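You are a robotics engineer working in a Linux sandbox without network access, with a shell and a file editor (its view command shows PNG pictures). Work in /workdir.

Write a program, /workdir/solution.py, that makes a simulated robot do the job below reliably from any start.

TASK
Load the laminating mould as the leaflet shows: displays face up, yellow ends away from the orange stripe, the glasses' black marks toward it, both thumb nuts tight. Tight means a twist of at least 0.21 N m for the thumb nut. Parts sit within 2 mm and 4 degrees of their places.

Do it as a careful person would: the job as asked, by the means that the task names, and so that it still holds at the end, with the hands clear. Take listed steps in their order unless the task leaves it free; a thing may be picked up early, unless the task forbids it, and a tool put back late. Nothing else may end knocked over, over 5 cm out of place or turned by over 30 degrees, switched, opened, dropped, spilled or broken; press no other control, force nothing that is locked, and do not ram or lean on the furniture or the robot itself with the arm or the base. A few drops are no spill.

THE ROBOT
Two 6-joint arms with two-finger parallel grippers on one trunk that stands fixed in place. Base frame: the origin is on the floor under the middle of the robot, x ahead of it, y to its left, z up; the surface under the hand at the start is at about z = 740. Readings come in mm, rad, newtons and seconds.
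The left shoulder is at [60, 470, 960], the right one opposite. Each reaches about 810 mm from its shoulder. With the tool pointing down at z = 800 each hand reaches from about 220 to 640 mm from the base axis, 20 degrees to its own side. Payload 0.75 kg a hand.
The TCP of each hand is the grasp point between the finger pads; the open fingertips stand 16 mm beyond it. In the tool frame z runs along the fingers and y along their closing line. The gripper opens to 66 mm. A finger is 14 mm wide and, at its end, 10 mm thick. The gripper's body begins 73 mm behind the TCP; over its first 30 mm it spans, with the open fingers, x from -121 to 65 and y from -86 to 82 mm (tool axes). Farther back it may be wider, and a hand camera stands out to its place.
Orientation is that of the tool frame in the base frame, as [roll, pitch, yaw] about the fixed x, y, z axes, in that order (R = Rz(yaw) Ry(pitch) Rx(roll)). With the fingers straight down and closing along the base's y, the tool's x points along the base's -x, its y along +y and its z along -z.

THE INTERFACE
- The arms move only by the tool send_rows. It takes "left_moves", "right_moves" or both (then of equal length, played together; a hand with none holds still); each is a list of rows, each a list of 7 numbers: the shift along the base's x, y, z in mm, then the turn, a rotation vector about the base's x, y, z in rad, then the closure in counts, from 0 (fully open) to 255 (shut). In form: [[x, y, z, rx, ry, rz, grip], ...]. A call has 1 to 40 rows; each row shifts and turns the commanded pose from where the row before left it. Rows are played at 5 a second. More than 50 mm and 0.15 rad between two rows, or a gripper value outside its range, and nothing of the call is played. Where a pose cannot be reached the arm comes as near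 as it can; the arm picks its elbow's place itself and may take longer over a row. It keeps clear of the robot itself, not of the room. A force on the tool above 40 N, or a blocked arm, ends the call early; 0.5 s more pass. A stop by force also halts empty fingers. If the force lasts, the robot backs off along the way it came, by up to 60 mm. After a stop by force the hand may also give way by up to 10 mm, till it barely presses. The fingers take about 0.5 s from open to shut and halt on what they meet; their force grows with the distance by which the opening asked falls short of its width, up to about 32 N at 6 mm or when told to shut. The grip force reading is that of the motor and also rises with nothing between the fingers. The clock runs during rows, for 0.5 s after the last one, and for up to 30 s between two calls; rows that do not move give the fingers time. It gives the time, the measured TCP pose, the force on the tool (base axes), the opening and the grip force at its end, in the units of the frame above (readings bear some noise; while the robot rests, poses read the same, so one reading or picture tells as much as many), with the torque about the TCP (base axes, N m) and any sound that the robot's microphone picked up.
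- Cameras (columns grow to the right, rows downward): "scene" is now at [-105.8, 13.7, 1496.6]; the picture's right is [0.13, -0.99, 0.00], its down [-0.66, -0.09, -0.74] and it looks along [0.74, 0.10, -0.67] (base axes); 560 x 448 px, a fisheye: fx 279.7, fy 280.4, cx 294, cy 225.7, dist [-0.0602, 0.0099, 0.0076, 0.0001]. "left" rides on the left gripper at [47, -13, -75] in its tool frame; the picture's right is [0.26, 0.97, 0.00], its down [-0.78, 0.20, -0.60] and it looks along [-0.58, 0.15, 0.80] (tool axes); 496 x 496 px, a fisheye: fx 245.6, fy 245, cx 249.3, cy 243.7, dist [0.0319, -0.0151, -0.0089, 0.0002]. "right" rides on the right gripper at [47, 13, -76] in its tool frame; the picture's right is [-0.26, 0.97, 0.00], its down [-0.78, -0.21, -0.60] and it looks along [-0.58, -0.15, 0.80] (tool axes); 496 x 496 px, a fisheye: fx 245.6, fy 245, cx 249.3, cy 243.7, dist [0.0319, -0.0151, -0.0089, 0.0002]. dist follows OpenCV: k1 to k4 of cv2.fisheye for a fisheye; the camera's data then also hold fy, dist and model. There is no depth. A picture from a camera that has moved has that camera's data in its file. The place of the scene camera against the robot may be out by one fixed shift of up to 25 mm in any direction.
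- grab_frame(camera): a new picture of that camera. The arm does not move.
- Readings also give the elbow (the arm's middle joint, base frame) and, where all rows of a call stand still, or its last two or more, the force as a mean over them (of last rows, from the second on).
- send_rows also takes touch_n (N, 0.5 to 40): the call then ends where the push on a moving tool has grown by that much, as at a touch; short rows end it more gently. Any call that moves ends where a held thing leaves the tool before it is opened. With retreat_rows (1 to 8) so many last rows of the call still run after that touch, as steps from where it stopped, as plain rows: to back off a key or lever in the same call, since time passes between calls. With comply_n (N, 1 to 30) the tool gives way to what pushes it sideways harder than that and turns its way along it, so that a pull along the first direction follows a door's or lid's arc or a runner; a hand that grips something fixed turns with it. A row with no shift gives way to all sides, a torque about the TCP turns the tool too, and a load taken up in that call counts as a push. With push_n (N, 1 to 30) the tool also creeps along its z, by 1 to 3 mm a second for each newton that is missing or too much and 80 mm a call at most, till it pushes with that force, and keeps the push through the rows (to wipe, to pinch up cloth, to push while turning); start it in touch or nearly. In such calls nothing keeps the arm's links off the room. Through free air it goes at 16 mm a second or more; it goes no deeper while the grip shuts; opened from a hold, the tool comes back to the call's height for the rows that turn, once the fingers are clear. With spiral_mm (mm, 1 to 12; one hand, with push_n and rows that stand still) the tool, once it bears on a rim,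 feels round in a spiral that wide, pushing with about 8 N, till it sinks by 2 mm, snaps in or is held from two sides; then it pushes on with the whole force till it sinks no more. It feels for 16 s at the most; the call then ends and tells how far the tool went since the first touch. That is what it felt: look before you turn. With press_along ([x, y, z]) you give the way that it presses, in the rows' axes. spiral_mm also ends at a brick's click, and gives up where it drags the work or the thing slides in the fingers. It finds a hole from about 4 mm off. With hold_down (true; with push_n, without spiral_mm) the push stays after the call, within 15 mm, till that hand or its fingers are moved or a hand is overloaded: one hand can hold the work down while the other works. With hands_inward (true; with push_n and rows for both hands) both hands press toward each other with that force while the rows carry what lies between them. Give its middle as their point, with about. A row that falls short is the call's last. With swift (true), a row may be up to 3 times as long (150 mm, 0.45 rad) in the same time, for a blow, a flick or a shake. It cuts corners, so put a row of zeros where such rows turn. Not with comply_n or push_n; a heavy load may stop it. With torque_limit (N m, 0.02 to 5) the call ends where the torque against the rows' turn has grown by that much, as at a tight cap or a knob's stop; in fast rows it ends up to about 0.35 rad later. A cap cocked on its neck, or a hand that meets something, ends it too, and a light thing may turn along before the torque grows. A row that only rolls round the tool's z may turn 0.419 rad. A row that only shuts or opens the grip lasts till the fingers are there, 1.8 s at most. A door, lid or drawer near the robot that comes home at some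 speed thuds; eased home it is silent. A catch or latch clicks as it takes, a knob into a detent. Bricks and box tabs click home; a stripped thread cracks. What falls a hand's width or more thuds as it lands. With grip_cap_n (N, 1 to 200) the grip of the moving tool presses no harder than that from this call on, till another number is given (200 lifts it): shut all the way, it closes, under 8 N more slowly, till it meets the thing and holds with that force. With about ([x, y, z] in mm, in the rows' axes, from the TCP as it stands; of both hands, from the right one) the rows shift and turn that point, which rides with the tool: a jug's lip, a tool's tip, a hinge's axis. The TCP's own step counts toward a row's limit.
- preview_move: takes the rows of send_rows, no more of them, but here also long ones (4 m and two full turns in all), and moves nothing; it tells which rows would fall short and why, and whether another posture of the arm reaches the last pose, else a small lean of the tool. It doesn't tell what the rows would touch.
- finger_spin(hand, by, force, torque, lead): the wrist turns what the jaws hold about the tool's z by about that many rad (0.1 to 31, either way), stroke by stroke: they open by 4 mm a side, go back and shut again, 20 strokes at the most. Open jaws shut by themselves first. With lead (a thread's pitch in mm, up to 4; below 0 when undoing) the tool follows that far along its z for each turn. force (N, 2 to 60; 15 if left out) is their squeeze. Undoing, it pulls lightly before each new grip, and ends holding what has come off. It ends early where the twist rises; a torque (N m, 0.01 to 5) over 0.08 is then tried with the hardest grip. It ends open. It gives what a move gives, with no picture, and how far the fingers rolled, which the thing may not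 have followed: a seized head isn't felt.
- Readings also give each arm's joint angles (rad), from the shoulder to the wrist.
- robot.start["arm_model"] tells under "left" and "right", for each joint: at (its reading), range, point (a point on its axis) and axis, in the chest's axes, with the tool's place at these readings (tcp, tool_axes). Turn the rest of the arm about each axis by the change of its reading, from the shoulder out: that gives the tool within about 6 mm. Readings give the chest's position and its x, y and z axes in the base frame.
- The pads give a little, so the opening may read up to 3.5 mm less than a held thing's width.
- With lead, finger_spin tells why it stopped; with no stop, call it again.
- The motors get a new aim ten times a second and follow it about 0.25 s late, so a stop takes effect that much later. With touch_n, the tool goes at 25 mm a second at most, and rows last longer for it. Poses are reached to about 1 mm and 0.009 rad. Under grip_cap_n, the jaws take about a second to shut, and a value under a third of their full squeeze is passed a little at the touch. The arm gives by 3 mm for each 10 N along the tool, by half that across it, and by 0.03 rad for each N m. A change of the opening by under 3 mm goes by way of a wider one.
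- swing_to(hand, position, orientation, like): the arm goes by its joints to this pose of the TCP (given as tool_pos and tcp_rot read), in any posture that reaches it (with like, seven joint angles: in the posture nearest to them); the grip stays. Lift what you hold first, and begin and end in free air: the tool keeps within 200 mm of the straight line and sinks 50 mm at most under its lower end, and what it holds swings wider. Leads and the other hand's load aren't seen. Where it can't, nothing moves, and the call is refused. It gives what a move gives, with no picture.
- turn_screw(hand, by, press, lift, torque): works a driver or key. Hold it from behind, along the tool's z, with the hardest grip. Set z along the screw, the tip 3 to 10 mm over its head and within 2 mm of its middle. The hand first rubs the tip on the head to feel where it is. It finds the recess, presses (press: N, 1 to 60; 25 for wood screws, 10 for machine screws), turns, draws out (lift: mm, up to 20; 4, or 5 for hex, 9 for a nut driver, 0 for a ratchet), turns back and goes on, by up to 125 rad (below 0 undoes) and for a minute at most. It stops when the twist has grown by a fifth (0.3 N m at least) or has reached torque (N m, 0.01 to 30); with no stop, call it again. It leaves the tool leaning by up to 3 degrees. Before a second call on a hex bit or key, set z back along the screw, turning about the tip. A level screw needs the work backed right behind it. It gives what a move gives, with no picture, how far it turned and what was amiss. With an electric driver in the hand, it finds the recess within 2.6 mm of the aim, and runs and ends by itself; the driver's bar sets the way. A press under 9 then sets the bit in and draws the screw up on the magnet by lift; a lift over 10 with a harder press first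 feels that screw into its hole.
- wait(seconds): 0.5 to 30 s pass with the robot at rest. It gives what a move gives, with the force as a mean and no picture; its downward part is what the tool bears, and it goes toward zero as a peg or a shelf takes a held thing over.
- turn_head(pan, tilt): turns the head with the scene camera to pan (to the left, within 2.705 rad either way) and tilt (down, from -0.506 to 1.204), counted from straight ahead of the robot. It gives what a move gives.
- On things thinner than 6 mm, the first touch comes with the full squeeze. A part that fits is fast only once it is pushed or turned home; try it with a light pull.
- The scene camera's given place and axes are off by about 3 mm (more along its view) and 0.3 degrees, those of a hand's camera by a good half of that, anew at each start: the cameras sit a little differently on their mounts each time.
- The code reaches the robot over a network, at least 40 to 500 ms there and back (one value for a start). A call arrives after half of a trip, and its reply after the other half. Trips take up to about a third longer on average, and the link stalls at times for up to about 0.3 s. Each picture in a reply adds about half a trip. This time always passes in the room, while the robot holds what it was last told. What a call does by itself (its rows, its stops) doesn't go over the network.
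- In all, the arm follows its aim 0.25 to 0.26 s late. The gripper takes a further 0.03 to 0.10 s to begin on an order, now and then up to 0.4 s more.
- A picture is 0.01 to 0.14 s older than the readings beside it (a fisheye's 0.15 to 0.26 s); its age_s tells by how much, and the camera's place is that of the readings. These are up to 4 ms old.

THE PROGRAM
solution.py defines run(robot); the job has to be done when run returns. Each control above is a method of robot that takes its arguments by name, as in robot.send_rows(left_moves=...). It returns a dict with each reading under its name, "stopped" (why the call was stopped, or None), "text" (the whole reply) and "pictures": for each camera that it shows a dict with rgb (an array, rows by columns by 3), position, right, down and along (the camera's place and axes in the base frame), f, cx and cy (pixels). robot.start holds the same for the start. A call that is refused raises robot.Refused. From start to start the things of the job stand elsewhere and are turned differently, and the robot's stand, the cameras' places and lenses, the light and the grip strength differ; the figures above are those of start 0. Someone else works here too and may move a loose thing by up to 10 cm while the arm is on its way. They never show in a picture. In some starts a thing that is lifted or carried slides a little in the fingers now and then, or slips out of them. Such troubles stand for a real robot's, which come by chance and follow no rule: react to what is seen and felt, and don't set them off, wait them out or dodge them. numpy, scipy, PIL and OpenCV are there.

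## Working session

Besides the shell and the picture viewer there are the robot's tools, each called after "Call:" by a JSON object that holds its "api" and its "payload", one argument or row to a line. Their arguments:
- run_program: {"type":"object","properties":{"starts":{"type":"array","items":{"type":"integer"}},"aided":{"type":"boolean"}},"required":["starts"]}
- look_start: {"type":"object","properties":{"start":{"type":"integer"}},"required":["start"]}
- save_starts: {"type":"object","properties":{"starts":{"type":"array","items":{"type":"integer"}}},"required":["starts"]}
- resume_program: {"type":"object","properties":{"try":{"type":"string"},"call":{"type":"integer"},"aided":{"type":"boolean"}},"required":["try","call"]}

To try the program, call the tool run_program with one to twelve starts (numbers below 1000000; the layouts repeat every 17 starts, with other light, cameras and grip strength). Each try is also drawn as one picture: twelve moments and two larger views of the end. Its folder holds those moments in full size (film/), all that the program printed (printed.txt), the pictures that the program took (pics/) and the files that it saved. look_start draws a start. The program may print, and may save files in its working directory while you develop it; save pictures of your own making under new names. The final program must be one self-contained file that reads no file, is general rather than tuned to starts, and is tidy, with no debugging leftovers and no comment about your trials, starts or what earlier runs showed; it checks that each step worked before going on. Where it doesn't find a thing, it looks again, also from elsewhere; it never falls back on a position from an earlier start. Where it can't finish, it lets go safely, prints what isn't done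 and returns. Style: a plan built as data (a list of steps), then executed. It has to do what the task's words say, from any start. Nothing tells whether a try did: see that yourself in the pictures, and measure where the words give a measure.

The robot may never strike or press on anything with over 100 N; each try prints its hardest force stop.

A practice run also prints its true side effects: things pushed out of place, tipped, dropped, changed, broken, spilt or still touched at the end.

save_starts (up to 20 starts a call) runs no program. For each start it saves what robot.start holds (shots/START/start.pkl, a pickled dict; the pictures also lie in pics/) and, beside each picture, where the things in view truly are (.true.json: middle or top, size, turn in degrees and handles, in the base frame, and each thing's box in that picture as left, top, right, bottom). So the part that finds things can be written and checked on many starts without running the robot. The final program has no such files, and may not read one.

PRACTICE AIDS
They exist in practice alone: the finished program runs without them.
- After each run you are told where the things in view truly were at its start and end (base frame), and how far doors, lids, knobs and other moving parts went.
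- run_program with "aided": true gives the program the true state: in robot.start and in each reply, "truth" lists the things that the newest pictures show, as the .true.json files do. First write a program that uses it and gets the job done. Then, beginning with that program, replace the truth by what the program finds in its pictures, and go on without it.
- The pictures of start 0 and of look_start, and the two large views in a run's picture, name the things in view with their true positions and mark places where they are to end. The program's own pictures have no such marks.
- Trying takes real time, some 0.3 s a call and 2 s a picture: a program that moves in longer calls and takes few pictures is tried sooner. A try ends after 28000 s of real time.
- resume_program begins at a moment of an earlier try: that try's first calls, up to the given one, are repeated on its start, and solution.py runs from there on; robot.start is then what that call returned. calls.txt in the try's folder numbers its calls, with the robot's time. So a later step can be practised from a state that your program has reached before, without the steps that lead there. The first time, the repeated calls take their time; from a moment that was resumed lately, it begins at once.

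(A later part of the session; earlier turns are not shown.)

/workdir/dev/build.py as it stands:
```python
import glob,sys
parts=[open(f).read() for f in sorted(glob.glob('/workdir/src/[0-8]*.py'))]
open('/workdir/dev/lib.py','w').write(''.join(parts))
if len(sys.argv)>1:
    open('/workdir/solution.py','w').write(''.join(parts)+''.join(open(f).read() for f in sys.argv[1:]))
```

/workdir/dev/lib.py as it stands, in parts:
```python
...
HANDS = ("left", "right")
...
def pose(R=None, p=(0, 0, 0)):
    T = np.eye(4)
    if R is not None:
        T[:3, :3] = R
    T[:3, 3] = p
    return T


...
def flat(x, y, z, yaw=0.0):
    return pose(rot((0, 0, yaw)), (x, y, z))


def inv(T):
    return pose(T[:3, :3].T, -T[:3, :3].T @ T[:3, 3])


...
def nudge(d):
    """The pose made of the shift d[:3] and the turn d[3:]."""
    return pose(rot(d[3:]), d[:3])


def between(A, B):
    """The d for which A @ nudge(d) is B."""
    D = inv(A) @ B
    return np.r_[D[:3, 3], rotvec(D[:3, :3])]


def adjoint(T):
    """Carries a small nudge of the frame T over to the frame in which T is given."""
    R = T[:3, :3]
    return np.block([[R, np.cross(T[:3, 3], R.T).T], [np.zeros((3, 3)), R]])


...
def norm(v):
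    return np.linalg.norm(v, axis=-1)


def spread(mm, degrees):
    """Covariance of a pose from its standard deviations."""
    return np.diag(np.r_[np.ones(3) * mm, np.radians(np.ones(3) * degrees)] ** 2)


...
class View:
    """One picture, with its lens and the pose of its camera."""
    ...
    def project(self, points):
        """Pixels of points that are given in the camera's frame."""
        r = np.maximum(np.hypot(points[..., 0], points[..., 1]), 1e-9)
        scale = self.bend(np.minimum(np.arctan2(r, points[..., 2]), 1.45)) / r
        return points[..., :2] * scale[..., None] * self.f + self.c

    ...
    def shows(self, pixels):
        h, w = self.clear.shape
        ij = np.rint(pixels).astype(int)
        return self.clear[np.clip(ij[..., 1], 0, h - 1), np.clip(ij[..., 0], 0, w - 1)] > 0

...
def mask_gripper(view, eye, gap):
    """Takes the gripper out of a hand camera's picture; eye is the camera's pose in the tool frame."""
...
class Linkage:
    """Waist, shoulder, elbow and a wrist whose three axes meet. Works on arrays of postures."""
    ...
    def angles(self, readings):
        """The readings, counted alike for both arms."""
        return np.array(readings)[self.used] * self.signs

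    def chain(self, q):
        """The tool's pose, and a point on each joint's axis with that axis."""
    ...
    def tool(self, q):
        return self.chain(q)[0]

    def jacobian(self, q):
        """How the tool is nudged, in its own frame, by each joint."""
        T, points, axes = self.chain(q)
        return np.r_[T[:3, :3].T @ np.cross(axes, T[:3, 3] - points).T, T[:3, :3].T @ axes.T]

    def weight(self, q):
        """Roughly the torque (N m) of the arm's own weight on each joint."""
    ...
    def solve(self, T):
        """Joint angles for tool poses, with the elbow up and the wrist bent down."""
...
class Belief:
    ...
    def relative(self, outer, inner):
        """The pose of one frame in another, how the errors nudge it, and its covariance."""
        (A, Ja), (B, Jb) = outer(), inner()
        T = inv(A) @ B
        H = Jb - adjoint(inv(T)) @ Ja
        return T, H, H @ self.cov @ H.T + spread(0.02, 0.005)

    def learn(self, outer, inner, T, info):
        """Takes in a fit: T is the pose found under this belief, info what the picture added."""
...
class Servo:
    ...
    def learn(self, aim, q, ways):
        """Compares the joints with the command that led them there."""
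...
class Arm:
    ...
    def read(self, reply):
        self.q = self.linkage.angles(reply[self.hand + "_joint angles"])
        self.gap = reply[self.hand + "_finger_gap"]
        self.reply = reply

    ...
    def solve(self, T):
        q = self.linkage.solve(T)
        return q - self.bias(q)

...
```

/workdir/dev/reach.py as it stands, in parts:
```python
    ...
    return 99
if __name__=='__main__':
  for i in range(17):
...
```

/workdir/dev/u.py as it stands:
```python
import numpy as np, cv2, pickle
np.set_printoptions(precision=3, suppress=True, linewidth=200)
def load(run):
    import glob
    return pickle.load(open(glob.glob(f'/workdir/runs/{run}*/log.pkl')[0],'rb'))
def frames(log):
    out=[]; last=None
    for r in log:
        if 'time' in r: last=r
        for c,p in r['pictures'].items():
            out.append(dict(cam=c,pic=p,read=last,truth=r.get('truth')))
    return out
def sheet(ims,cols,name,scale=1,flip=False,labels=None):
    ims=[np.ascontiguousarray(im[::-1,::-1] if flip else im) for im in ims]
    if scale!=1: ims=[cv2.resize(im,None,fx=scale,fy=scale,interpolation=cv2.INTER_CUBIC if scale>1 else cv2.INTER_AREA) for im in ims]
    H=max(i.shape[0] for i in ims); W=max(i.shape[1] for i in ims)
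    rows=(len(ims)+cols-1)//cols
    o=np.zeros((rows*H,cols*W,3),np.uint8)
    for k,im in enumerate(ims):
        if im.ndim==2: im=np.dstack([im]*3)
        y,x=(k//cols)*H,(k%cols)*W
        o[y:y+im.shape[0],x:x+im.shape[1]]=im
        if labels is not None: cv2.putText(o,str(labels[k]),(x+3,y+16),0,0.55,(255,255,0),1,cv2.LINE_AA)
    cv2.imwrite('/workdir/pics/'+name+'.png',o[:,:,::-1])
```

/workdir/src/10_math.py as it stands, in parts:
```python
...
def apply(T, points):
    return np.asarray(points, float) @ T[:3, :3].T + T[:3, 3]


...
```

```bash
cd /workdir/runs; ls 007_start1; cat 007_start1/notes.txt; cat 007_start5/notes.txt | grep -v arrive
```

```text
calls.txt
film
film.png
log.pkl
notes.txt
pics
printed.txt
solution.py
[4] arrive [-2.92  2.92 -0.59  0.    0.08 -0.2 ]
[5] fit left share 0.69 sup 1207.56 cost 2.34 [-0.81 -7.51  3.45 -2.11 -0.98  3.06]
[6] arrive [ 1.    0.53 -1.33 -0.05 -0.12  0.24]
[7] fit left share 0.67 sup 1266.42 cost 6.31 [ 0.17  2.42  1.02  0.22 -0.61 -0.05]
[8] arrive [ 0.91  1.84 -0.4  -0.29  0.48  0.32]
[9] fit left share 0.67 sup 1397.08 cost 7.96 [1.68 1.71 1.78 0.73 0.06 0.23]
[10] arrive [ 0.24 -0.37 -0.09  0.39 -0.3  -0.08]
[11] fit left share 0.71 sup 1363.70 cost 2.43 [ 0.27 -1.13 -0.42 -0.13  0.03  0.1 ]
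[11] skip
[12] arrive [ 1.86 -0.04 -0.14 -0.15  0.39  0.12]
[13] fit left share 0.70 sup 1364.73 cost 3.33 [-0.55 -1.27 -0.68 -0.09  0.06  0.02]
[13] [ 12.96   9.31   1.91 -45.68 -20.81 -22.18] [ 0.   -0.26  0.02 13.72  4.2   0.  ]
[16] step [ 0.24  1.1  -0.18  0.02 -0.26  0.09] settled 0.76 1
[17] step [-0.35  0.4   0.13 -0.03  0.13  0.21] settled 0.61 0
[21] step [-0.34 -1.4  -0.93  0.09 -0.28  0.01] settled 1.21 3
[24] step [ 0.36 -0.39  1.4   0.1  -0.05 -0.19] settled 0.50 2
[28] step [-0.49 -1.67  0.33  0.13  0.25  0.  ] settled 1.41 3
[31] fit left share 0.75 sup 755.46 cost 13.07 [-3.53  1.87 -1.98  0.17  0.14  0.05]
[33] fit left share 0.75 sup 1051.76 cost 6.21 [ 0.68  1.61 -0.66  0.09 -0.01  0.13]
[36] fit left share 0.74 sup 594.20 cost 8.49 [ 1.44  1.87  0.76  0.17 -0.17  0.09]
[39] fit left share 0.83 sup 1095.33 cost 31.96 [ 2.24  4.55  0.24  0.47 -0.39  0.14]
[41] fit left share 0.64 sup 252.14 cost 3.51 [-1.   -1.38 -0.17 -0.14  0.07 -0.04]
[43] fit left share 0.72 sup 842.39 cost 1.04 [ 0.37  0.13  0.45  0.02 -0.02  0.02]
[45] fit left share 0.65 sup 977.49 cost 1.74 [ 0.91 -0.1   0.08  0.01 -0.11  0.05]
[47] fit left share 0.69 sup 1153.40 cost 4.83 [-0.77 -0.18 -0.86  0.    0.13 -0.12]
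[47] [ 10.61   8.2   -2.34 -44.66 -18.19 -19.85] [ 0.   -0.22  1.49  8.38 16.15  0.  ] [  0.    -2.88  -2.55 -13.36  -7.31   0.  ] [ 5.99 11.5   5.8   1.72  1.51  2.44] [380.61 139.28 740.05] -89.34
[49] arrive [-1.22 -1.78  0.41 -0.17 -0.21  0.26]
[50] fit right share 0.61 sup 1044.29 cost 4.28 [ 8.98  3.78  1.16  1.02 -0.42 -3.62]
[51] arrive [ 0.94 -0.23 -1.44 -0.28  0.2  -0.03]
[52] fit right share 0.75 sup 1158.98 cost 6.26 [-1.6  -0.41  1.65 -0.59  0.26 -0.09]
[53] arrive [-0.36  1.12 -0.59  0.05  0.12  0.04]
[54] fit right share 0.65 sup 1041.88 cost 2.80 [-2.32  1.04  1.27  0.19  0.07 -0.  ]
[55] arrive [ 1.06  0.96 -2.24  0.06  0.09  0.07]
[56] fit right share 0.51 sup 789.82 cost 4.70 [-0.12 -0.43  0.58  0.06  0.13  0.25]
[57] arrive [ 1.17  1.14  2.43 -0.12  0.01  0.43]
[58] fit right share 0.79 sup 1172.34 cost 16.59 [ 0.1   1.72 -1.17  0.22 -0.37 -0.03]
[58] skip
[58] [  8.07   4.57  -3.29 -14.42   1.78  61.57] [ 0.    0.15 -0.2   2.67 11.06  0.  ]
[63] step [ 0.72  1.4   0.27  0.2   0.05 -0.44] settled 1.16 3
[67] step [ 1.25 -0.03 -1.08  0.05  0.1  -0.07] settled 1.04 3
[70] step [ 0.28  0.5   0.87 -0.06 -0.04 -0.19] settled 0.48 2
[74] step [ 0.21  0.11 -1.05 -0.01 -0.15 -0.12] settled 1.87 3
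[77] step [-1.02 -0.18 -0.05 -0.19  0.13 -0.03] settled 0.51 2
[80] fit right share 0.68 sup 109.27 cost 0.73 [ 0.9   0.12 -1.14  0.05 -0.07 -0.01]
[82] fit right share 0.54 sup 30.10 cost 0.40 [ 0.15  0.53 -0.55  0.08 -0.03 -0.01]
[85] fit right share 0.67 sup 464.25 cost 1.57 [-0.    1.19 -0.45  0.13 -0.02 -0.04]
[88] fit right share 0.77 sup 902.80 cost 1.96 [-0.21  1.12  0.68  0.09  0.06 -0.07]
[92] fit right share 0.42 sup 84.87 cost 4.68 [ 0.34 -2.75  0.43 -0.21  0.01  0.15]
[94] fit right share 0.72 sup 618.22 cost 9.87 [ 0.76  1.17  1.15  0.06  0.14 -0.02]
[96] fit right share 0.66 sup 674.71 cost 9.34 [-0.91  3.5   2.57  0.25  0.24 -0.2 ]
[96] [  6.91   4.35  -1.39 -13.4    1.82  60.16] [ 0.   -0.01  0.13  3.94 15.01  0.  ] [  0.    -2.75  -2.69 -11.09  -7.85   0.  ] [ 5.55 12.7   7.15  1.73  2.06  5.12] [376.98 135.19 740.06] -89.96
[5] fit left share 0.74 sup 1148.40 cost 2.75 [-6.37 -5.48  1.58 -2.58  0.09  1.41]
[7] fit left share 0.74 sup 1249.04 cost 5.99 [ 1.55 -0.27  2.07  0.41 -0.61 -0.41]
[9] fit left share 0.77 sup 1415.57 cost 5.25 [ 2.98  2.29  3.12  0.72 -0.15 -0.03]
[11] fit left share 0.78 sup 1232.86 cost 9.08 [-0.49  0.21 -1.06  0.11  0.07  0.36]
[11] skip
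[11] skip
[11] [ 10.44  13.26  -8.1  -33.56 -24.36 -21.58] [ 0.   -0.01 -0.21  3.29 10.82  0.  ]
[16] step [ 1.35  1.31 -0.36 -0.09  0.24  0.13] settled 1.81 3
[18] step [ 0.63 -0.36  0.43  0.04  0.06  0.19] settled 0.48 1
[19] step [ 0.38  0.14  0.4  -0.22  0.07  0.07] settled 0.62 0
[23] step [-0.27 -1.24  2.18  0.05  0.06 -0.03] settled 1.56 3
[27] step [-1.21 -1.68 -0.52  0.22 -0.17 -0.03] settled 0.81 3
[30] fit left share 0.74 sup 165.19 cost 22.86 [-6.16 -1.59 -7.77  0.22  0.6  -0.03]
[32] fit left share 0.76 sup 103.66 cost 26.68 [-5.54  0.94 -6.24  0.43  0.53  0.  ]
[35] fit left share 0.72 sup 491.69 cost 8.82 [-1.23  3.04 -1.14  0.38  0.08  0.08]
[38] fit left share 0.77 sup 1029.78 cost 9.35 [-2.83  0.75 -0.97  0.11  0.27  0.03]
[42] fit left share 0.43 sup 128.91 cost 1.11 [ 0.81  0.37  1.02  0.01 -0.11  0.02]
[44] fit left share 0.76 sup 782.91 cost 18.39 [-3.2   1.67 -1.    0.2   0.22  0.13]
[46] fit left share 0.69 sup 750.84 cost 6.80 [-1.28 -0.02 -1.29 -0.14  0.05  0.03]
[46] [  8.54   2.81  -0.12 -31.66 -24.3  -17.61] [ 0.    0.47  0.44  4.27 16.94  0.  ] [  0.    -2.87  -2.98 -12.68  -8.35   0.  ] [ 5.48 13.23  6.46  1.66  1.4   5.68] [ 378.42 -103.23  740.02] -99.22
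[49] fit right share 0.70 sup 1228.32 cost 4.57 [-4.31 -1.91  2.66  1.35  0.6  -2.96]
[51] fit right share 0.75 sup 1395.97 cost 4.59 [-2.   -0.18  0.47  0.18  0.48 -0.12]
[53] fit right share 0.71 sup 1375.79 cost 5.57 [-2.32  1.23  1.43  0.19 -0.06 -0.05]
[55] fit right share 0.74 sup 1387.26 cost 7.04 [-0.06  0.4   0.67 -0.15  0.18  0.18]
[55] skip
[57] fit right share 0.68 sup 1466.23 cost 0.71 [-0.26  0.57  0.18  0.08  0.06 -0.04]
[57] [ 15.73  -2.25  17.13 -14.49  13.75  56.88] [ 0.   -0.27 -0.13 10.37  7.5   0.  ]
[62] step [ 0.82 -1.18  0.06  0.05  0.11 -0.33] settled 0.75 3
[63] step [ 0.1   0.04 -0.43 -0.08 -0.22  0.12] settled 0.53 0
[64] step [ 0.35 -0.46 -0.43  0.08  0.15  0.01] settled 0.74 0
[68] step [-0.29  0.02  0.89  0.11  0.2   0.01] settled 0.67 3
[71] step [0.73 0.07 1.18 0.11 0.2  0.06] settled 0.72 2
[74] fit right share 0.71 sup 600.90 cost 10.43 [ 0.32  3.57 -1.3   0.31  0.02 -0.13]
[76] fit right share 0.73 sup 865.31 cost 1.55 [-0.33  0.75 -0.33  0.03  0.03 -0.04]
[79] fit right share 0.69 sup 384.90 cost 1.65 [0.14 0.6  0.41 0.04 0.   0.02]
[82] fit right share 0.74 sup 1013.92 cost 6.72 [-1.7   1.36  0.89  0.21  0.28 -0.01]
[84] fit right share 0.47 sup 87.30 cost 3.51 [ 1.61 -0.14 -1.08 -0.01 -0.17  0.01]
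[86] fit right share 0.69 sup 734.74 cost 2.19 [ 0.39  1.06 -0.41  0.14 -0.02  0.03]
[88] fit right share 0.72 sup 1168.75 cost 0.45 [ 0.37 -0.3  -0.12 -0.06 -0.06 -0.01]
[90] fit right share 0.71 sup 1158.29 cost 7.87 [ 1.69 -0.18 -1.4  -0.02 -0.22  0.06]
[90] [ 16.06  -5.86  14.48 -15.07  16.15  58.53] [0.   0.16 0.86 5.47 9.95 0.  ] [  0.    -3.07  -2.35 -11.99  -9.24   0.  ] [ 5.57 11.97  7.7   2.21  1.31  3.99] [ 370.66 -107.63  740.05] -99.96
```

```bash
cd /workdir/dev; cat > replay.py <<'E'
"""usage: from replay import *; S=load_solution(path); S['_run'](Replay(run))"""
import pickle,glob,numpy as np
class End(BaseException): pass
class Replay:
    Refused=type('Refused',(Exception,),{})
    def __init__(s,run,stop=None,strict=True):
        s.full=pickle.load(open(f'/workdir/runs/{run}/log.pkl','rb')); s.start=s.full[0][2]; s.log=s.full[:1]; s.stop=stop or len(s.full); s.strict=strict
    def __getattr__(s,name):
        def call(**kw):
            n=len(s.log)
            if n>=s.stop: raise End()
            e=s.full[n]
            if s.strict and (e[0]!=name or set(kw)!=set(e[1])): print('diverged at',n,name,list(kw),e[0],list(e[1])); raise End()
            s.log.append(e); return e[2]
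        return call
def fmt(a): return ' '.join(np.array2string(x,precision=2,suppress_small=True,max_line_width=200) if isinstance(x,np.ndarray) else '%.2f'%x if isinstance(x,float) else str(x) for x in a)
def program(run,path=None,stop=None,quiet=True):
    src=open(path or f'/workdir/runs/{run}/solution.py').read().split('\nimport pickle as _pickle')[0]
    import types,sys
    M=types.ModuleType('sol'); sys.modules['sol']=M; G=M.__dict__; exec(compile(src,'sol','exec'),G); R=Replay(run,stop); G['REC']=R
    G['note']=(lambda *a:None) if quiet else (lambda *a:print('[%d]'%(len(R.log)-1),fmt(a)))
    return G,R
E
cat > t10.py <<'E'
from replay import *
out={}
for run in ('007_start1','007_start5'):
    G,R=program(run); D=[]
    def observe(b,arm,o,v):
        T,H,cov=b.relative(arm.camera,o.frame); f=G['fit'](v,o.shape,T,cov)
        if f and f.share>0.45 and f.support>200: b.learn(arm.camera,o.frame,f.T,f.info)
        if f and f.share>0.5 and f.support>400:
            A=G['adjoint'](G['inv'](f.T)); g=G['refine'](v,o.shape,f.T,f.T,A@G['spread'](5,2)@A.T,())
            hist=[arm.linkage.angles(e[2][arm.hand+'_joint angles']) for e in R.log if 'time' in e[2]]
            D.append(dict(hand=arm.hand,q=arm.q,hist=np.array(hist[-4:]),T=g.T,info=g.info,eye=arm.eye0))
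    G['observe']=observe
    ef=G['eye_fit']
    def eye_fit(b,a,v): ef(b,a,v); a.eye0=a.eye.copy()
    G['eye_fit']=eye_fit
    try: G['run'](R)
    except End: pass
    t=[t for t in R.start['truth'] if t['name']=='laminating mould'][0]
    out[run]=(D,R.start['arm_model'],t)
pickle.dump(out,open('t10.pkl','wb'))
E
python t10.py; cat > t11.py <<'E'
from u import *
from lib import *
from scipy.optimize import least_squares
out=pickle.load(open('t10.pkl','rb'))
def run(name,use,show=False):
    D,am,t=out[name]; K={h:Linkage(am[h],np.array([0,0,960.])) for h in HANDS}
    blocks=dict(off=[.04]*6,sag=[0,.002,.002,.02,.02,0],eye=[1,1,1,.01,.01,.01],sgn=[0,0,0,.01,.01,0],dirn=[.004]*6,com=[0,0,0,.01,.01,.01],base=[2,2,2,.004,.004,.004],sgn6=[0,0,0,0,0,.01],len=[1,1,1,0,0,0])
    sd=np.array([blocks[u] for u in use]); n=sd.size
    def res(z,full=False):
        W=flat(*t['centre'][:2],740,np.radians(t['yaw']))@nudge(z[-6:]*[.3,.3,.1,1e-4,1e-4,.005]); o=[];w=[]
        for d in D:
            i=HANDS.index(d['hand']); x=dict(zip(use,z[i*n:i*n+n].reshape(-1,6)*sd)); k=K[d['hand']]; q=d['q']; g=k.weight(q); Z=np.zeros(6)
            T,P,A=k.chain(q); gx=np.cross(T[:3,0],[0,0,-1.])@A.T
            dq=q-d['hist'][-2]; 
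            if abs(dq).max()<0.2 or True: dq=np.where(abs(dq)>0.004,dq,q-d['hist'][-3])
            qq=q+x['off']+x.get('sag',Z)*g+x.get('sgn',Z)*np.tanh(g/0.03)+x.get('dirn',Z)*np.sign(dq)+x.get('com',Z)*gx+x.get('sgn6',Z)*np.tanh(gx/0.05)
            C=pose(None,k.shoulder)@nudge(x.get('base',Z))@pose(None,-k.shoulder)@k.tool(qq)@d['eye']@nudge(x['eye'])
            e=between(C,W@inv(d['T'])); Ad=adjoint(d['T']); J=adjoint(inv(d['eye']))@k.jacobian(q)
            S=Ad@np.linalg.inv(d['info'])@Ad.T+J@J.T*0.0006**2+spread(.1,.02)
            w.append(np.linalg.solve(np.linalg.cholesky(S),e)); o.append(np.r_[np.linalg.solve(J,e)*1000,e[:3],g[3:5],gx[5],np.sign(dq),i])
        return np.array(o) if full else np.r_[np.ravel(w),z]
    s=least_squares(res,np.zeros(2*n+6)); o=res(s.x,True)
    print(name,use,'chi2 %.0f/%d'%(2*s.cost,6*len(D)),'rms',o[:,:9].std(0).round(2))
    if show:
        for j,u in enumerate(use): print('    ',u,*[(s.x[i*n:i*n+n].reshape(-1,6)[j]*sd[j]*([1,1,1,1e3,1e3,1e3] if u in('eye','base') else 1e3)).round(1) for i in (0,1)])
    if show==2: print(o.round(2))
for name in out:
    run(name,['off','eye','sag'],1)
    for e in ('sgn','dirn','com','base','sgn6'): run(name,['off','eye','sag',e])
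    run(name,['off','eye','sag','sgn','dirn','com'],1)
E
python t11.py
```

```text
007_start1 ['off', 'eye', 'sag'] chi2 319/126 rms [ 3.29 10.65 24.69  4.81 20.28  6.05  1.34  2.36  1.83]
     off [ 23.2   4.2 -19.4 -45.3 -13.2 -15.5] [  6.6   2.   -4.6 -12.7   3.8  55.7]
     eye [-0.   0.7  2.5  1.1 -3.7 -1.4] [ 0.4  0.6  1.5 -1.   3.6 -4.3]
     sag [-0.  -0.1  6.3  9.9 12.6 -0. ] [ 0.  -0.1  1.4  6.1 14.5 -0. ]
007_start1 ['off', 'eye', 'sag', 'sgn'] chi2 308/126 rms [ 3.28 10.63 24.59  4.86 20.14  6.04  1.33  2.36  1.82]
007_start1 ['off', 'eye', 'sag', 'dirn'] chi2 302/126 rms [ 3.26 10.53 24.35  4.75 20.17  5.96  1.34  2.3   1.83]
007_start1 ['off', 'eye', 'sag', 'com'] chi2 313/126 rms [ 3.26 10.59 24.56  4.75 20.21  5.85  1.34  2.35  1.83]
007_start1 ['off', 'eye', 'sag', 'base'] chi2 240/126 rms [ 3.21 10.08 23.95  4.87 19.75  5.34  1.3   2.03  1.69]
007_start1 ['off', 'eye', 'sag', 'sgn6'] chi2 317/126 rms [ 3.28 10.6  24.59  4.82 20.22  5.95  1.34  2.36  1.83]
007_start1 ['off', 'eye', 'sag', 'sgn', 'dirn', 'com'] chi2 281/126 rms [ 3.23 10.53 24.27  4.77 20.06  5.87  1.33  2.29  1.82]
     off [ 23.4   5.9 -18.2 -45.  -14.2 -14.5] [  5.9   6.7  -1.4 -12.1   1.4  54.8]
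     eye [-0.1  0.6  2.6  1.8 -3.9 -1.4] [ 0.5  0.7  1.2 -1.7  3.5 -4.7]
     sag [ -0.   -0.6   6.3 -16.7  22.4   0. ] [ 0.  -0.7  0.9  3.9  8.2 -0. ]
     sgn [ 0.  -0.  -0.   3.2 -2.2  0. ] [ 0.  -0.  -0.   1.6  1.7  0. ]
     dirn [ 0.3  0.7 -0.7 -0.5  0.  -0.1] [-0.5  0.4 -1.1  0.8 -2.1 -0.2]
     com [-0.  -0.   0.   2.1  0.3 -6. ] [ 0.   0.  -0.  -0.9 -2.7 -2.6]
007_start5 ['off', 'eye', 'sag'] chi2 386/114 rms [ 3.37 10.18 20.7   4.96 15.27  5.65  1.07  2.14  1.79]
     off [ 18.   -7.1  -2.8 -31.3 -20.1 -18.4] [ 14.3  -1.4   1.7 -13.9  25.1  52.3]
     eye [ 0.1 -0.   1.8 -1.2 -1.3  0.2] [ 0.4  0.4  2.9 -2.2  2.4 -5.1]
     sag [ 0.   1.2  1.6  7.1 15.6  0. ] [-0.  -0.1  0.8 -4.1  6.2  0. ]
007_start5 ['off', 'eye', 'sag', 'sgn'] chi2 355/114 rms [ 3.49 10.09 20.36  4.63 14.94  5.69  1.06  2.07  1.77]
007_start5 ['off', 'eye', 'sag', 'dirn'] chi2 330/114 rms [ 3.49 10.42 20.94  4.52 15.29  5.66  1.    2.11  1.81]
007_start5 ['off', 'eye', 'sag', 'com'] chi2 360/114 rms [ 3.36 10.16 20.56  5.04 15.1   5.33  1.    2.12  1.82]
007_start5 ['off', 'eye', 'sag', 'base'] chi2 239/114 rms [ 2.64  9.33 19.62  5.19 14.57  4.82  0.77  1.78  1.86]
007_start5 ['off', 'eye', 'sag', 'sgn6'] chi2 383/114 rms [ 3.44 10.17 20.76  4.98 15.32  5.81  1.09  2.13  1.8 ]
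007_start5 ['off', 'eye', 'sag', 'sgn', 'dirn', 'com'] chi2 302/114 rms [ 3.37 10.35 20.51  4.47 14.89  5.25  0.95  2.05  1.8 ]
     off [ 17.7  -9.7  -2.6 -34.5 -22.1 -21.2] [ 15.3   0.1   5.  -12.9  23.5  52.5]
     eye [ 0.3 -0.8  1.1  6.4  0.9  0.8] [ 0.2  0.7  2.5 -2.6  1.6 -4.6]
     sag [-0.   1.6  1.8  3.8 18.8  0. ] [  0.   -0.2   0.1 -24.9   1.3   0. ]
     sgn [ 0.  -0.   0.  -5.2 -0.6 -0. ] [-0. -0. -0.  5.  1. -0.]
     dirn [ 0.4 -0.6  0.5 -2.4  0.6 -0.3] [-0.1 -0.7 -1.2  1.3  0.7 -0.9]
     com [-0.   0.   0.  11.8  8.9 -8.7] [-0.   0.  -0.  -0.5  0.7 -5.4]
```

```bash
cd /workdir/dev; cat > t11.py <<'E'
from u import *
from lib import *
from scipy.optimize import least_squares
out=pickle.load(open('t10.pkl','rb'))
def run(name,use,show=False,Wsd=(.3,.3,.1,1e-4,1e-4,.005)):
    D,am,t=out[name]; K={h:Linkage(am[h],np.array([0,0,960.])) for h in HANDS}
    blocks=dict(off=[.04]*6,sag=[0,.002,.002,.02,.02,0],eye=[1,1,1,.01,.01,.01],sgn=[0,0,0,.01,.01,0],dirn=[.004]*6,com=[0,0,0,.01,.01,.01],base=[3,3,3,.01,.01,.01],gain=[.01]*6,len=[2,2,2,0,0,0],scale=[.01,0,0,0,0,0],sin=[.01]*6,cos=[.01]*6)
    sd=np.array([blocks[u] for u in use]); n=sd.size
    def res(z,full=False):
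        W=flat(*t['centre'][:2],740,np.radians(t['yaw']))@nudge(z[-6:]*Wsd); o=[];w=[]
        for d in D:
            i=HANDS.index(d['hand']); x=dict(zip(use,z[i*n:i*n+n].reshape(-1,6)*sd)); k=K[d['hand']]; q=d['q']; Z=np.zeros(6)
            if 'g' not in d:
                d['g']=k.weight(q); T,P,A=k.chain(q); d['gx']=np.cross(T[:3,0],[0,0,-1.])@A.T
                Ad=adjoint(d['T']); J=adjoint(inv(d['eye']))@k.jacobian(q)
                d['L']=np.linalg.inv(np.linalg.cholesky(Ad@np.linalg.inv(d['info'])@Ad.T+J@J.T*0.0006**2+spread(.1,.02)))
            g,gx=d['g'],d['gx']
            dq=q-d['hist'][-2]; dq=np.where(abs(dq)>0.004,dq,q-d['hist'][-3])
            qq=q+x['off']+x.get('sag',Z)*g+x.get('sgn',Z)*np.tanh(g/0.03)+x.get('dirn',Z)*np.sign(dq)+x.get('com',Z)*gx+x.get('gain',Z)*q+x.get('sin',Z)*np.sin(q)+x.get('cos',Z)*np.cos(q)
            l=x.get('len',Z); k.upper,k.fore,k.hand=305.9+l[0],300+l[1],199.7+l[2]
            C=pose(None,k.shoulder)@nudge(x.get('base',Z))@pose(None,-k.shoulder)@k.tool(qq)@d['eye']@nudge(x['eye'])
            T=d['T'].copy(); T[:3,3]*=1+x.get('scale',Z)[0]
            e=between(C,W@inv(T)); w.append(d['L']@e); o.append(np.r_[i,between(W,C@T)*[1,1,1,57,57,57],w[-1]@w[-1],norm(T[:3,3]),q])
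        return np.array(o) if full else np.r_[np.ravel(w),z]
    s=least_squares(res,np.zeros(2*n+6)); o=res(s.x,True)
    print(name,use,'chi2 %.0f/%d'%(2*s.cost,6*len(D)),'rms',o[:,1:7].std(0).round(2),'W',(s.x[-6:]*Wsd).round(3))
    if show:
        for j,u in enumerate(use): print('    ',u,*[(s.x[i*n:i*n+n].reshape(-1,6)[j]*sd[j]*([1,1,1,1e3,1e3,1e3] if u in('eye','base','len') else 1e3)).round(1) for i in (0,1)])
    if show==2: print(o.round(2))
if __name__=='__main__':
  for name in out:
    run(name,['off','eye','sag'],2 if name.endswith('1') else 0)
    for e in (['base'],['gain'],['len'],['scale'],['sin','cos'],['base','len','scale']): run(name,['off','eye','sag']+e,e[-1] in('scale','cos'))
E
python t11.py
```

```text
007_start1 ['off', 'eye', 'sag'] chi2 319/126 rms [1.17 0.87 1.01 0.29 0.36 0.18] W [ 0.196  0.578  0.088 -0.    -0.     0.002]
     off [ 23.2   4.  -19.4 -45.3 -13.3 -15.6] [  6.6   2.3  -4.7 -12.7   3.8  55.7]
     eye [-0.   0.7  2.6  1.1 -3.7 -1.4] [ 0.4  0.6  1.5 -1.   3.6 -4.3]
     sag [-0.  -0.   6.3  9.8 12.6  0. ] [ 0.  -0.1  1.4  6.1 14.5 -0. ]
[[  0.    -0.27  -0.46  -0.12  -0.18   0.17  -0.13   8.53 265.83   0.81   0.35   1.53   0.     1.26  -0.  ]
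 [  0.     0.47   0.93   0.9    0.08  -0.25   0.    12.81 228.41   0.94   0.39   1.67  -0.29   1.16  -1.11]
 [  0.    -0.74  -1.23  -0.58  -0.19   0.18   0.01  17.07 232.25   0.81   0.06   2.2    0.04   0.49  -2.65]
 [  0.    -0.26   0.06   0.16  -0.07  -0.02  -0.08   4.72 216.74   0.66   0.4    1.69   0.38   1.12   1.13]
 [  0.     0.5    0.21   0.16   0.1   -0.1   -0.04   3.32 199.15   0.8    0.62   1.37   0.04   1.47   0.02]
 [  0.    -1.1   -0.03  -0.29  -0.52  -0.23   0.    39.96 549.13  -0.11   0.52   1.28   0.04   1.01  -2.77]
 [  0.     0.43  -1.07  -0.76  -0.54   0.02   0.06  16.81 435.41   0.24   0.6    1.17   0.05   0.93  -2.78]
 [  0.     0.61  -0.15   1.05  -0.29  -0.18   0.05  11.24 354.86   0.54   0.7    1.02   0.05   0.87   2.83]
 [  0.     0.89   1.08  -0.34   0.16  -0.3    0.21  28.54 332.06   0.79   0.79   0.86   0.04   0.94  -2.78]
 [  0.    -0.51   0.53   1.44   0.12   0.69  -0.18  17.85 328.52   0.39   0.69   0.91   0.05   1.55   0.02]
 [  0.     0.55  -0.22  -0.09   0.02  -0.28   0.07   7.42 261.55   0.69   0.83   0.73   0.04   1.59   0.02]
 [  0.    -0.07  -1.14  -0.56  -0.11   0.16  -0.17  10.26 332.14   0.49   0.19   1.72   0.04   1.24  -1.48]
 [  1.     0.05  -0.27  -1.05   0.33  -0.24  -0.01  12.91 324.45  -1.08   0.71   0.92  -0.     1.5   -0.  ]
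 [  1.     0.06  -0.3   -0.13  -0.64  -0.31   0.01  12.38 271.41  -0.98   0.71   1.11  -0.29   1.36  -1.27]
 [  1.     0.46  -0.72  -0.75  -0.21  -0.23   0.05   4.65 289.59  -1.09   0.34   1.79   0.01   0.61  -2.75]
 [  1.    -0.29  -1.23   0.93   0.02   0.28   0.21  21.5  278.4   -1.2    0.73   1.11   0.32   1.34   1.15]
 [  1.     0.1   -0.14  -0.42   0.04  -0.11   0.     3.13 218.76  -0.97   0.67   1.32  -0.37   1.02   2.96]
 [  1.     4.95   1.67   3.45  -0.83  -1.23   0.71  14.69 443.55  -0.56   0.7    1.02   0.01   0.85  -2.87]
 [  1.     0.04   0.72   0.22   0.19  -0.41  -0.03   9.54 352.79  -0.81   0.79   0.87   0.01   0.92   2.74]
 [  1.     0.53   1.17   1.44  -0.16   0.09   0.06  18.07 372.02  -0.71   0.82   0.76   0.01   1.57  -0.06]
 [  1.    -0.97   1.6    0.59   0.04   0.3   -0.15  11.58 537.78  -0.51   0.2    1.72   0.01   1.22   1.44]]
007_start1 ['off', 'eye', 'sag', 'base'] chi2 228/126 rms [1.19 0.7  0.89 0.27 0.37 0.17] W [ 0.017  0.009  0.013 -0.    -0.     0.002]
007_start1 ['off', 'eye', 'sag', 'gain'] chi2 239/126 rms [1.01 0.55 0.97 0.26 0.35 0.19] W [-0.198  0.468  0.061 -0.    -0.     0.003]
007_start1 ['off', 'eye', 'sag', 'len'] chi2 254/126 rms [1.1  0.8  0.96 0.28 0.35 0.18] W [-0.003  0.112  0.034 -0.    -0.     0.002]
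007_start1 ['off', 'eye', 'sag', 'scale'] chi2 255/126 rms [1.07 0.69 0.93 0.28 0.36 0.18] W [ 0.067  0.891  0.054 -0.    -0.     0.002]
     off [ 22.    3.2  -7.  -45.3 -13.2 -16.7] [  7.8  -2.8   2.8 -12.7   2.9  57. ]
     eye [-0.   0.8  1.2  0.3 -3.8 -1.4] [ 0.3  0.4  1.2 -1.3  3.5 -3.8]
     sag [ 0.   0.2  1.9  9.5 10.4 -0. ] [-0.   0.1  0.3  6.4 12.4  0. ]
     scale [ 5.7 -0.  -0.  -0.   0.  -0. ] [ 5.4 -0.  -0.  -0.   0.  -0. ]
007_start1 ['off', 'eye', 'sag', 'sin', 'cos'] chi2 216/126 rms [1.03 0.52 0.93 0.26 0.35 0.2 ] W [-0.163  0.378  0.053 -0.    -0.     0.003]
     off [ 37.1  14.6   7.2 -33.4 -35.  -15.2] [ 11.6  20.3   7.3 -14.8  -7.   56.2]
     eye [-0.   1.5  1.3  0.5 -4.6 -2.1] [ 0.3  0.8  1.1 -1.4  3.8 -3.5]
     sag [ 0.  -2.4  1.1  3.8  7.8 -0. ] [ 0.  -1.4  0.3  6.8 13.9  0. ]
     sin [-8.   5.7 -5.6  2.7 14.8 -2. ] [ 1.2 -0.2 -8.7  1.   8.5 -0.3]
     cos [-12.    2.4   8.7 -12.9   6.4   0.8] [-8.1 -8.8 -0.7  2.4  2.4 -0.5]
007_start1 ['off', 'eye', 'sag', 'base', 'len', 'scale'] chi2 192/126 rms [1.11 0.51 0.79 0.26 0.36 0.16] W [ 0.001  0.023  0.008 -0.    -0.     0.002]
     off [ 20.9 -15.1  -5.2 -42.5  -9.3 -18. ] [  7.8  -5.4   3.2 -12.    7.1  57.1]
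     eye [ 0.2  1.1  0.4 -2.6 -3.8 -2.4] [ 0.3  0.7  0.4 -2.1  3.8 -3.3]
     sag [ 0.   1.4  1.5 -8.2 -1.6  0. ] [-0.  -0.2 -1.1  0.1  6.9 -0. ]
     base [-1.   0.2 -3.2  7.9  2.  -1.3] [-1.3 -0.1 -3.7 -2.7  3.2 -0.5]
     len [-1.   1.6 -1.4 -0.   0.   0. ] [ 1.2 -1.1 -0.5 -0.   0.  -0. ]
     scale [ 3.6 -0.   0.   0.   0.   0. ] [ 6.9  0.   0.  -0.  -0.  -0. ]
007_start5 ['off', 'eye', 'sag'] chi2 388/114 rms [1.35 1.06 1.07 0.24 0.28 0.13] W [ 0.87  -1.685  0.045 -0.     0.    -0.015]
007_start5 ['off', 'eye', 'sag', 'base'] chi2 227/114 rms [0.82 0.92 1.11 0.24 0.27 0.13] W [-0.004 -0.068  0.012 -0.     0.    -0.008]
007_start5 ['off', 'eye', 'sag', 'gain'] chi2 281/114 rms [0.96 0.67 0.97 0.25 0.28 0.2 ] W [ 0.56  -1.176  0.017 -0.     0.    -0.015]
007_start5 ['off', 'eye', 'sag', 'len'] chi2 355/114 rms [1.27 1.02 1.03 0.24 0.25 0.13] W [ 0.646 -1.933  0.009 -0.     0.    -0.015]
007_start5 ['off', 'eye', 'sag', 'scale'] chi2 267/114 rms [0.77 0.75 1.05 0.25 0.26 0.13] W [ 1.005 -1.248  0.004 -0.     0.    -0.015]
     off [ 16.2 -13.6   9.2 -31.3 -22.3 -20.2] [ 16.3  -1.7  16.7 -14.1  23.9  54.4]
     eye [ 0.1 -0.2  0.9 -1.5 -1.4 -0.2] [ 0.4  0.7  0.9 -2.7  2.2 -4.9]
     sag [ 0.   1.4 -0.2 10.1 11.6  0. ] [ 0.   0.1 -4.1 -3.7  4.2 -0. ]
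     scale [ 8.6 -0.  -0.   0.   0.   0. ] [ 7.7  0.  -0.  -0.  -0.   0. ]
007_start5 ['off', 'eye', 'sag', 'sin', 'cos'] chi2 254/114 rms [0.89 0.52 0.88 0.25 0.28 0.18] W [ 0.501 -1.204 -0.002  0.     0.    -0.015]
     off [ 18.    1.4  -1.2 -39.2 -18.5 -19.5] [ 5.5 13.5 11.2 -1.4 17.4 51.8]
     eye [ 0.2  0.6  0.1 -2.8 -2.5 -1.3] [ 0.5  1.2  0.8 -3.3  3.  -5. ]
     sag [-0.  -0.4 -0.1 -4.3  1.8  0. ] [-0.  -0.9 -1.  -6.   7.6 -0. ]
     sin [ -4.9  -0.5   9.2  -1.2 -12.2  -4.6] [-11.   -1.5  -4.    4.    4.4  -2.3]
     cos [ 5.8  5.4 11.8  6.6  0.5  0.1] [  2.1  -3.9  -0.4 -11.7  -5.2   0.6]
007_start5 ['off', 'eye', 'sag', 'base', 'len', 'scale'] chi2 175/114 rms [0.6  0.74 1.02 0.25 0.24 0.12] W [-0.008 -0.049  0.004 -0.     0.    -0.008]
     off [ 11.8 -17.6   3.9 -29.4 -17.6 -17.9] [  7.6 -27.4  22.6 -15.9  22.   54.7]
     eye [ 0.2  0.5  0.5 -2.1 -2.2 -1.1] [ 0.3  0.6  0.4 -2.8  2.1 -4.7]
     sag [ 0.   1.6  0.2  1.8  9.3 -0. ] [ 0.   1.8 -1.2 -0.5  4.6 -0. ]
     base [-0.9 -0.7 -2.4  2.3 -1.6 -0.7] [ 5.6 -0.8 -1.4 -2.7 -0.2 -0.5]
     len [-0.6 -0.2  0.4  0.  -0.  -0. ] [-0.4  2.2 -0.1  0.   0.   0. ]
     scale [ 7.1 -0.  -0.   0.   0.  -0. ] [ 6.8  0.  -0.   0.   0.   0. ]
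```

```bash
cd /workdir/dev; cat > sv.py <<'E'
from ba import *
def views(run):
    L=pickle.load(open(f'/workdir/runs/{run}/log.pkl','rb')); out=[]
    for name,kw,r in L:
        if name=='grab_frame':
            v=View(r['pictures'][kw['camera']]); v.cam=kw['camera']; v.truth=r.get('truth')
            if 'cam' in r: v.T=r['cam']; mask_gripper(v,r['eye'],r['gap']); out.append(v)
            elif v.cam=='scene': out.append(v)
    return out
def top(v,z=751,res=1.0,box=(250,800,-500,600)):
    X,Y=np.meshgrid(np.arange(box[1],box[0],-res),np.arange(box[3],box[2],-res),indexing='ij')
    u=v.project(apply(inv(v.T),np.dstack([X,Y,X*0+z]))); im=cv2.remap(v.rgb,u.astype(np.float32),None,cv2.INTER_CUBIC); im[~v.shows(u)]//=4
    return im
E
python build.py; python -c "
from sv import *
V=views('007_start1'); print(len(V))
sheet([v.rgb for v in V[:8]],4,'a')"
```

```text
17
```

View /workdir/pics/a.png

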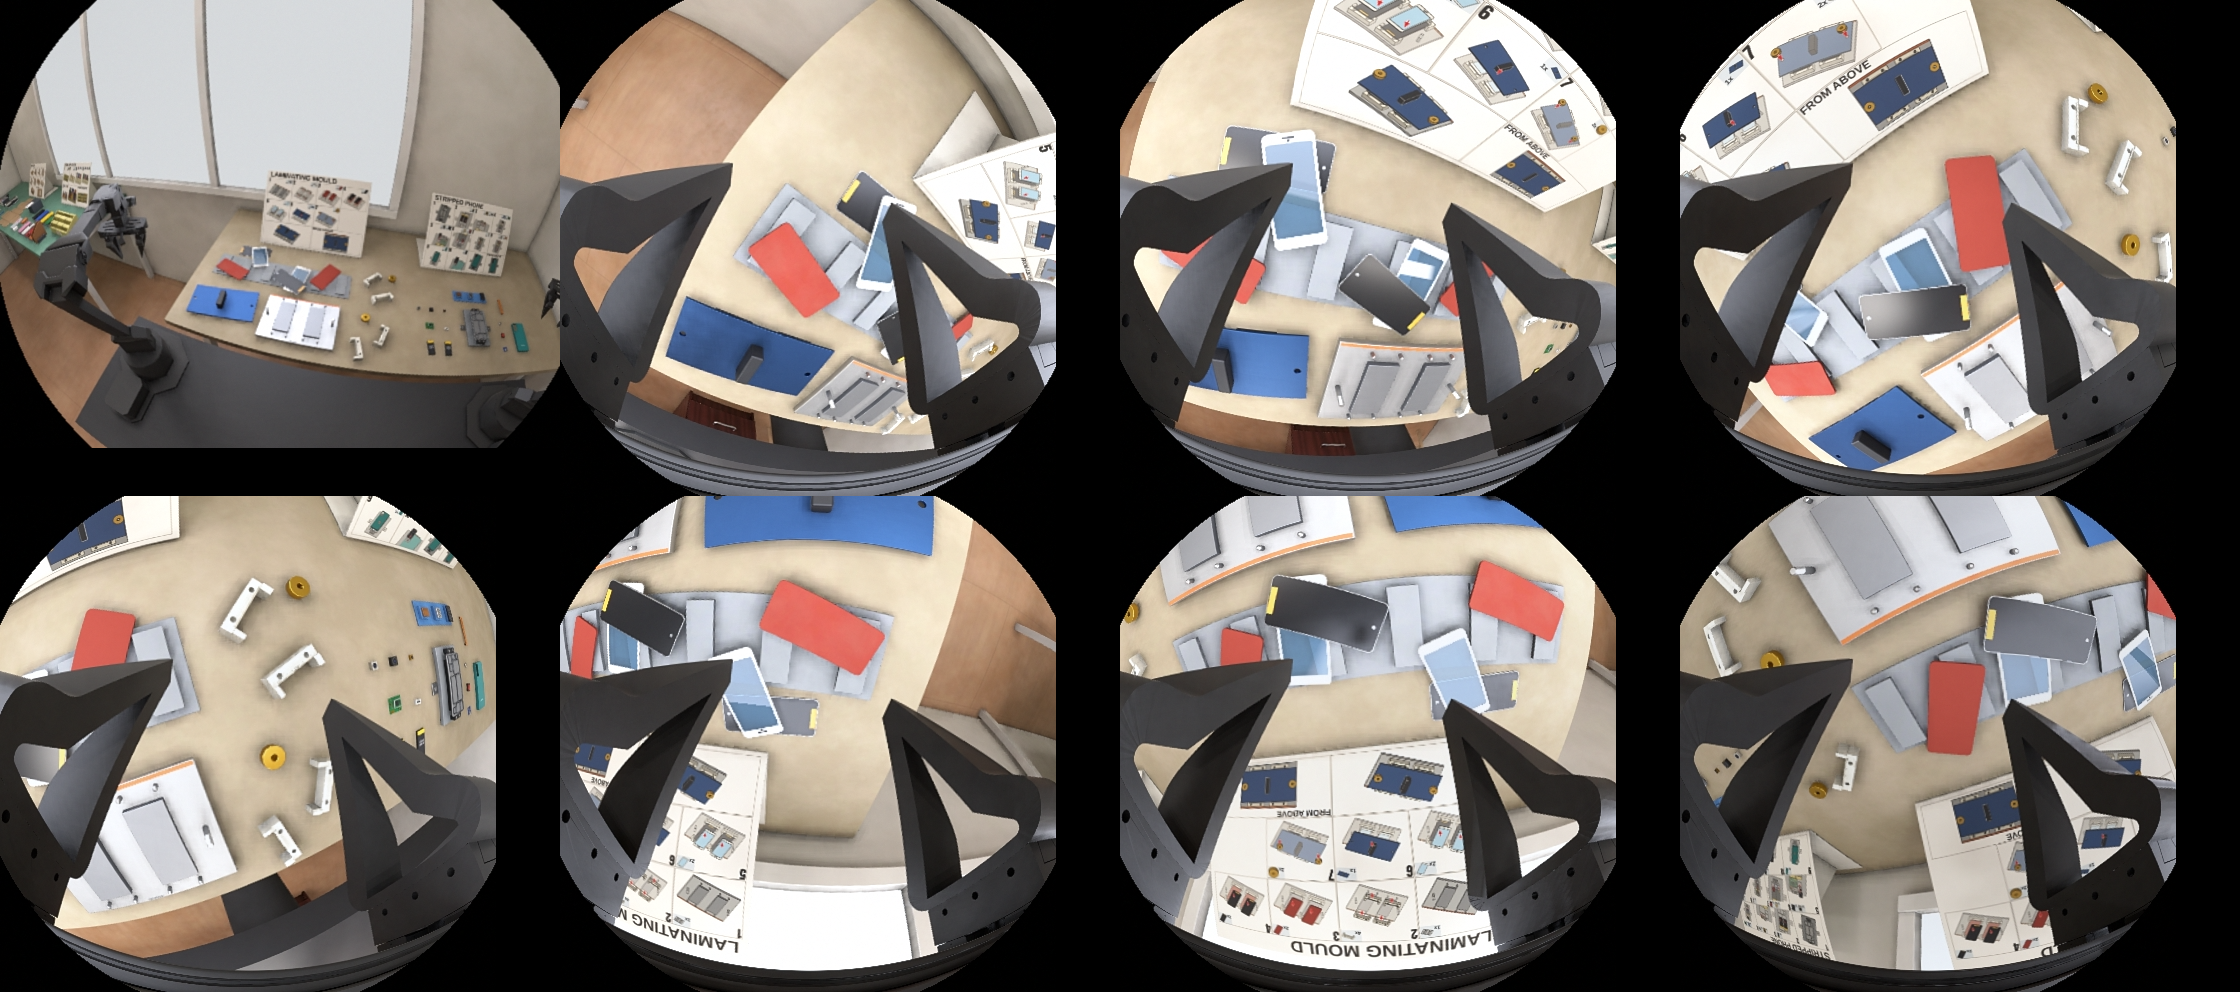

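```bash
cd /workdir/dev; python -c "
from sv import *
V=views('007_start1')
box=(480,740,-30,540)
ims=[top(V[i],751,0.6,box) for i in (2,3,5,6)]
V=views('007_start5'); box=(480,740,-300,270)
ims+=[top(V[i],751,0.6,box) for i in (3,10,11,14)]
sheet(ims,2,'a')"
```

```text
(no output)
```

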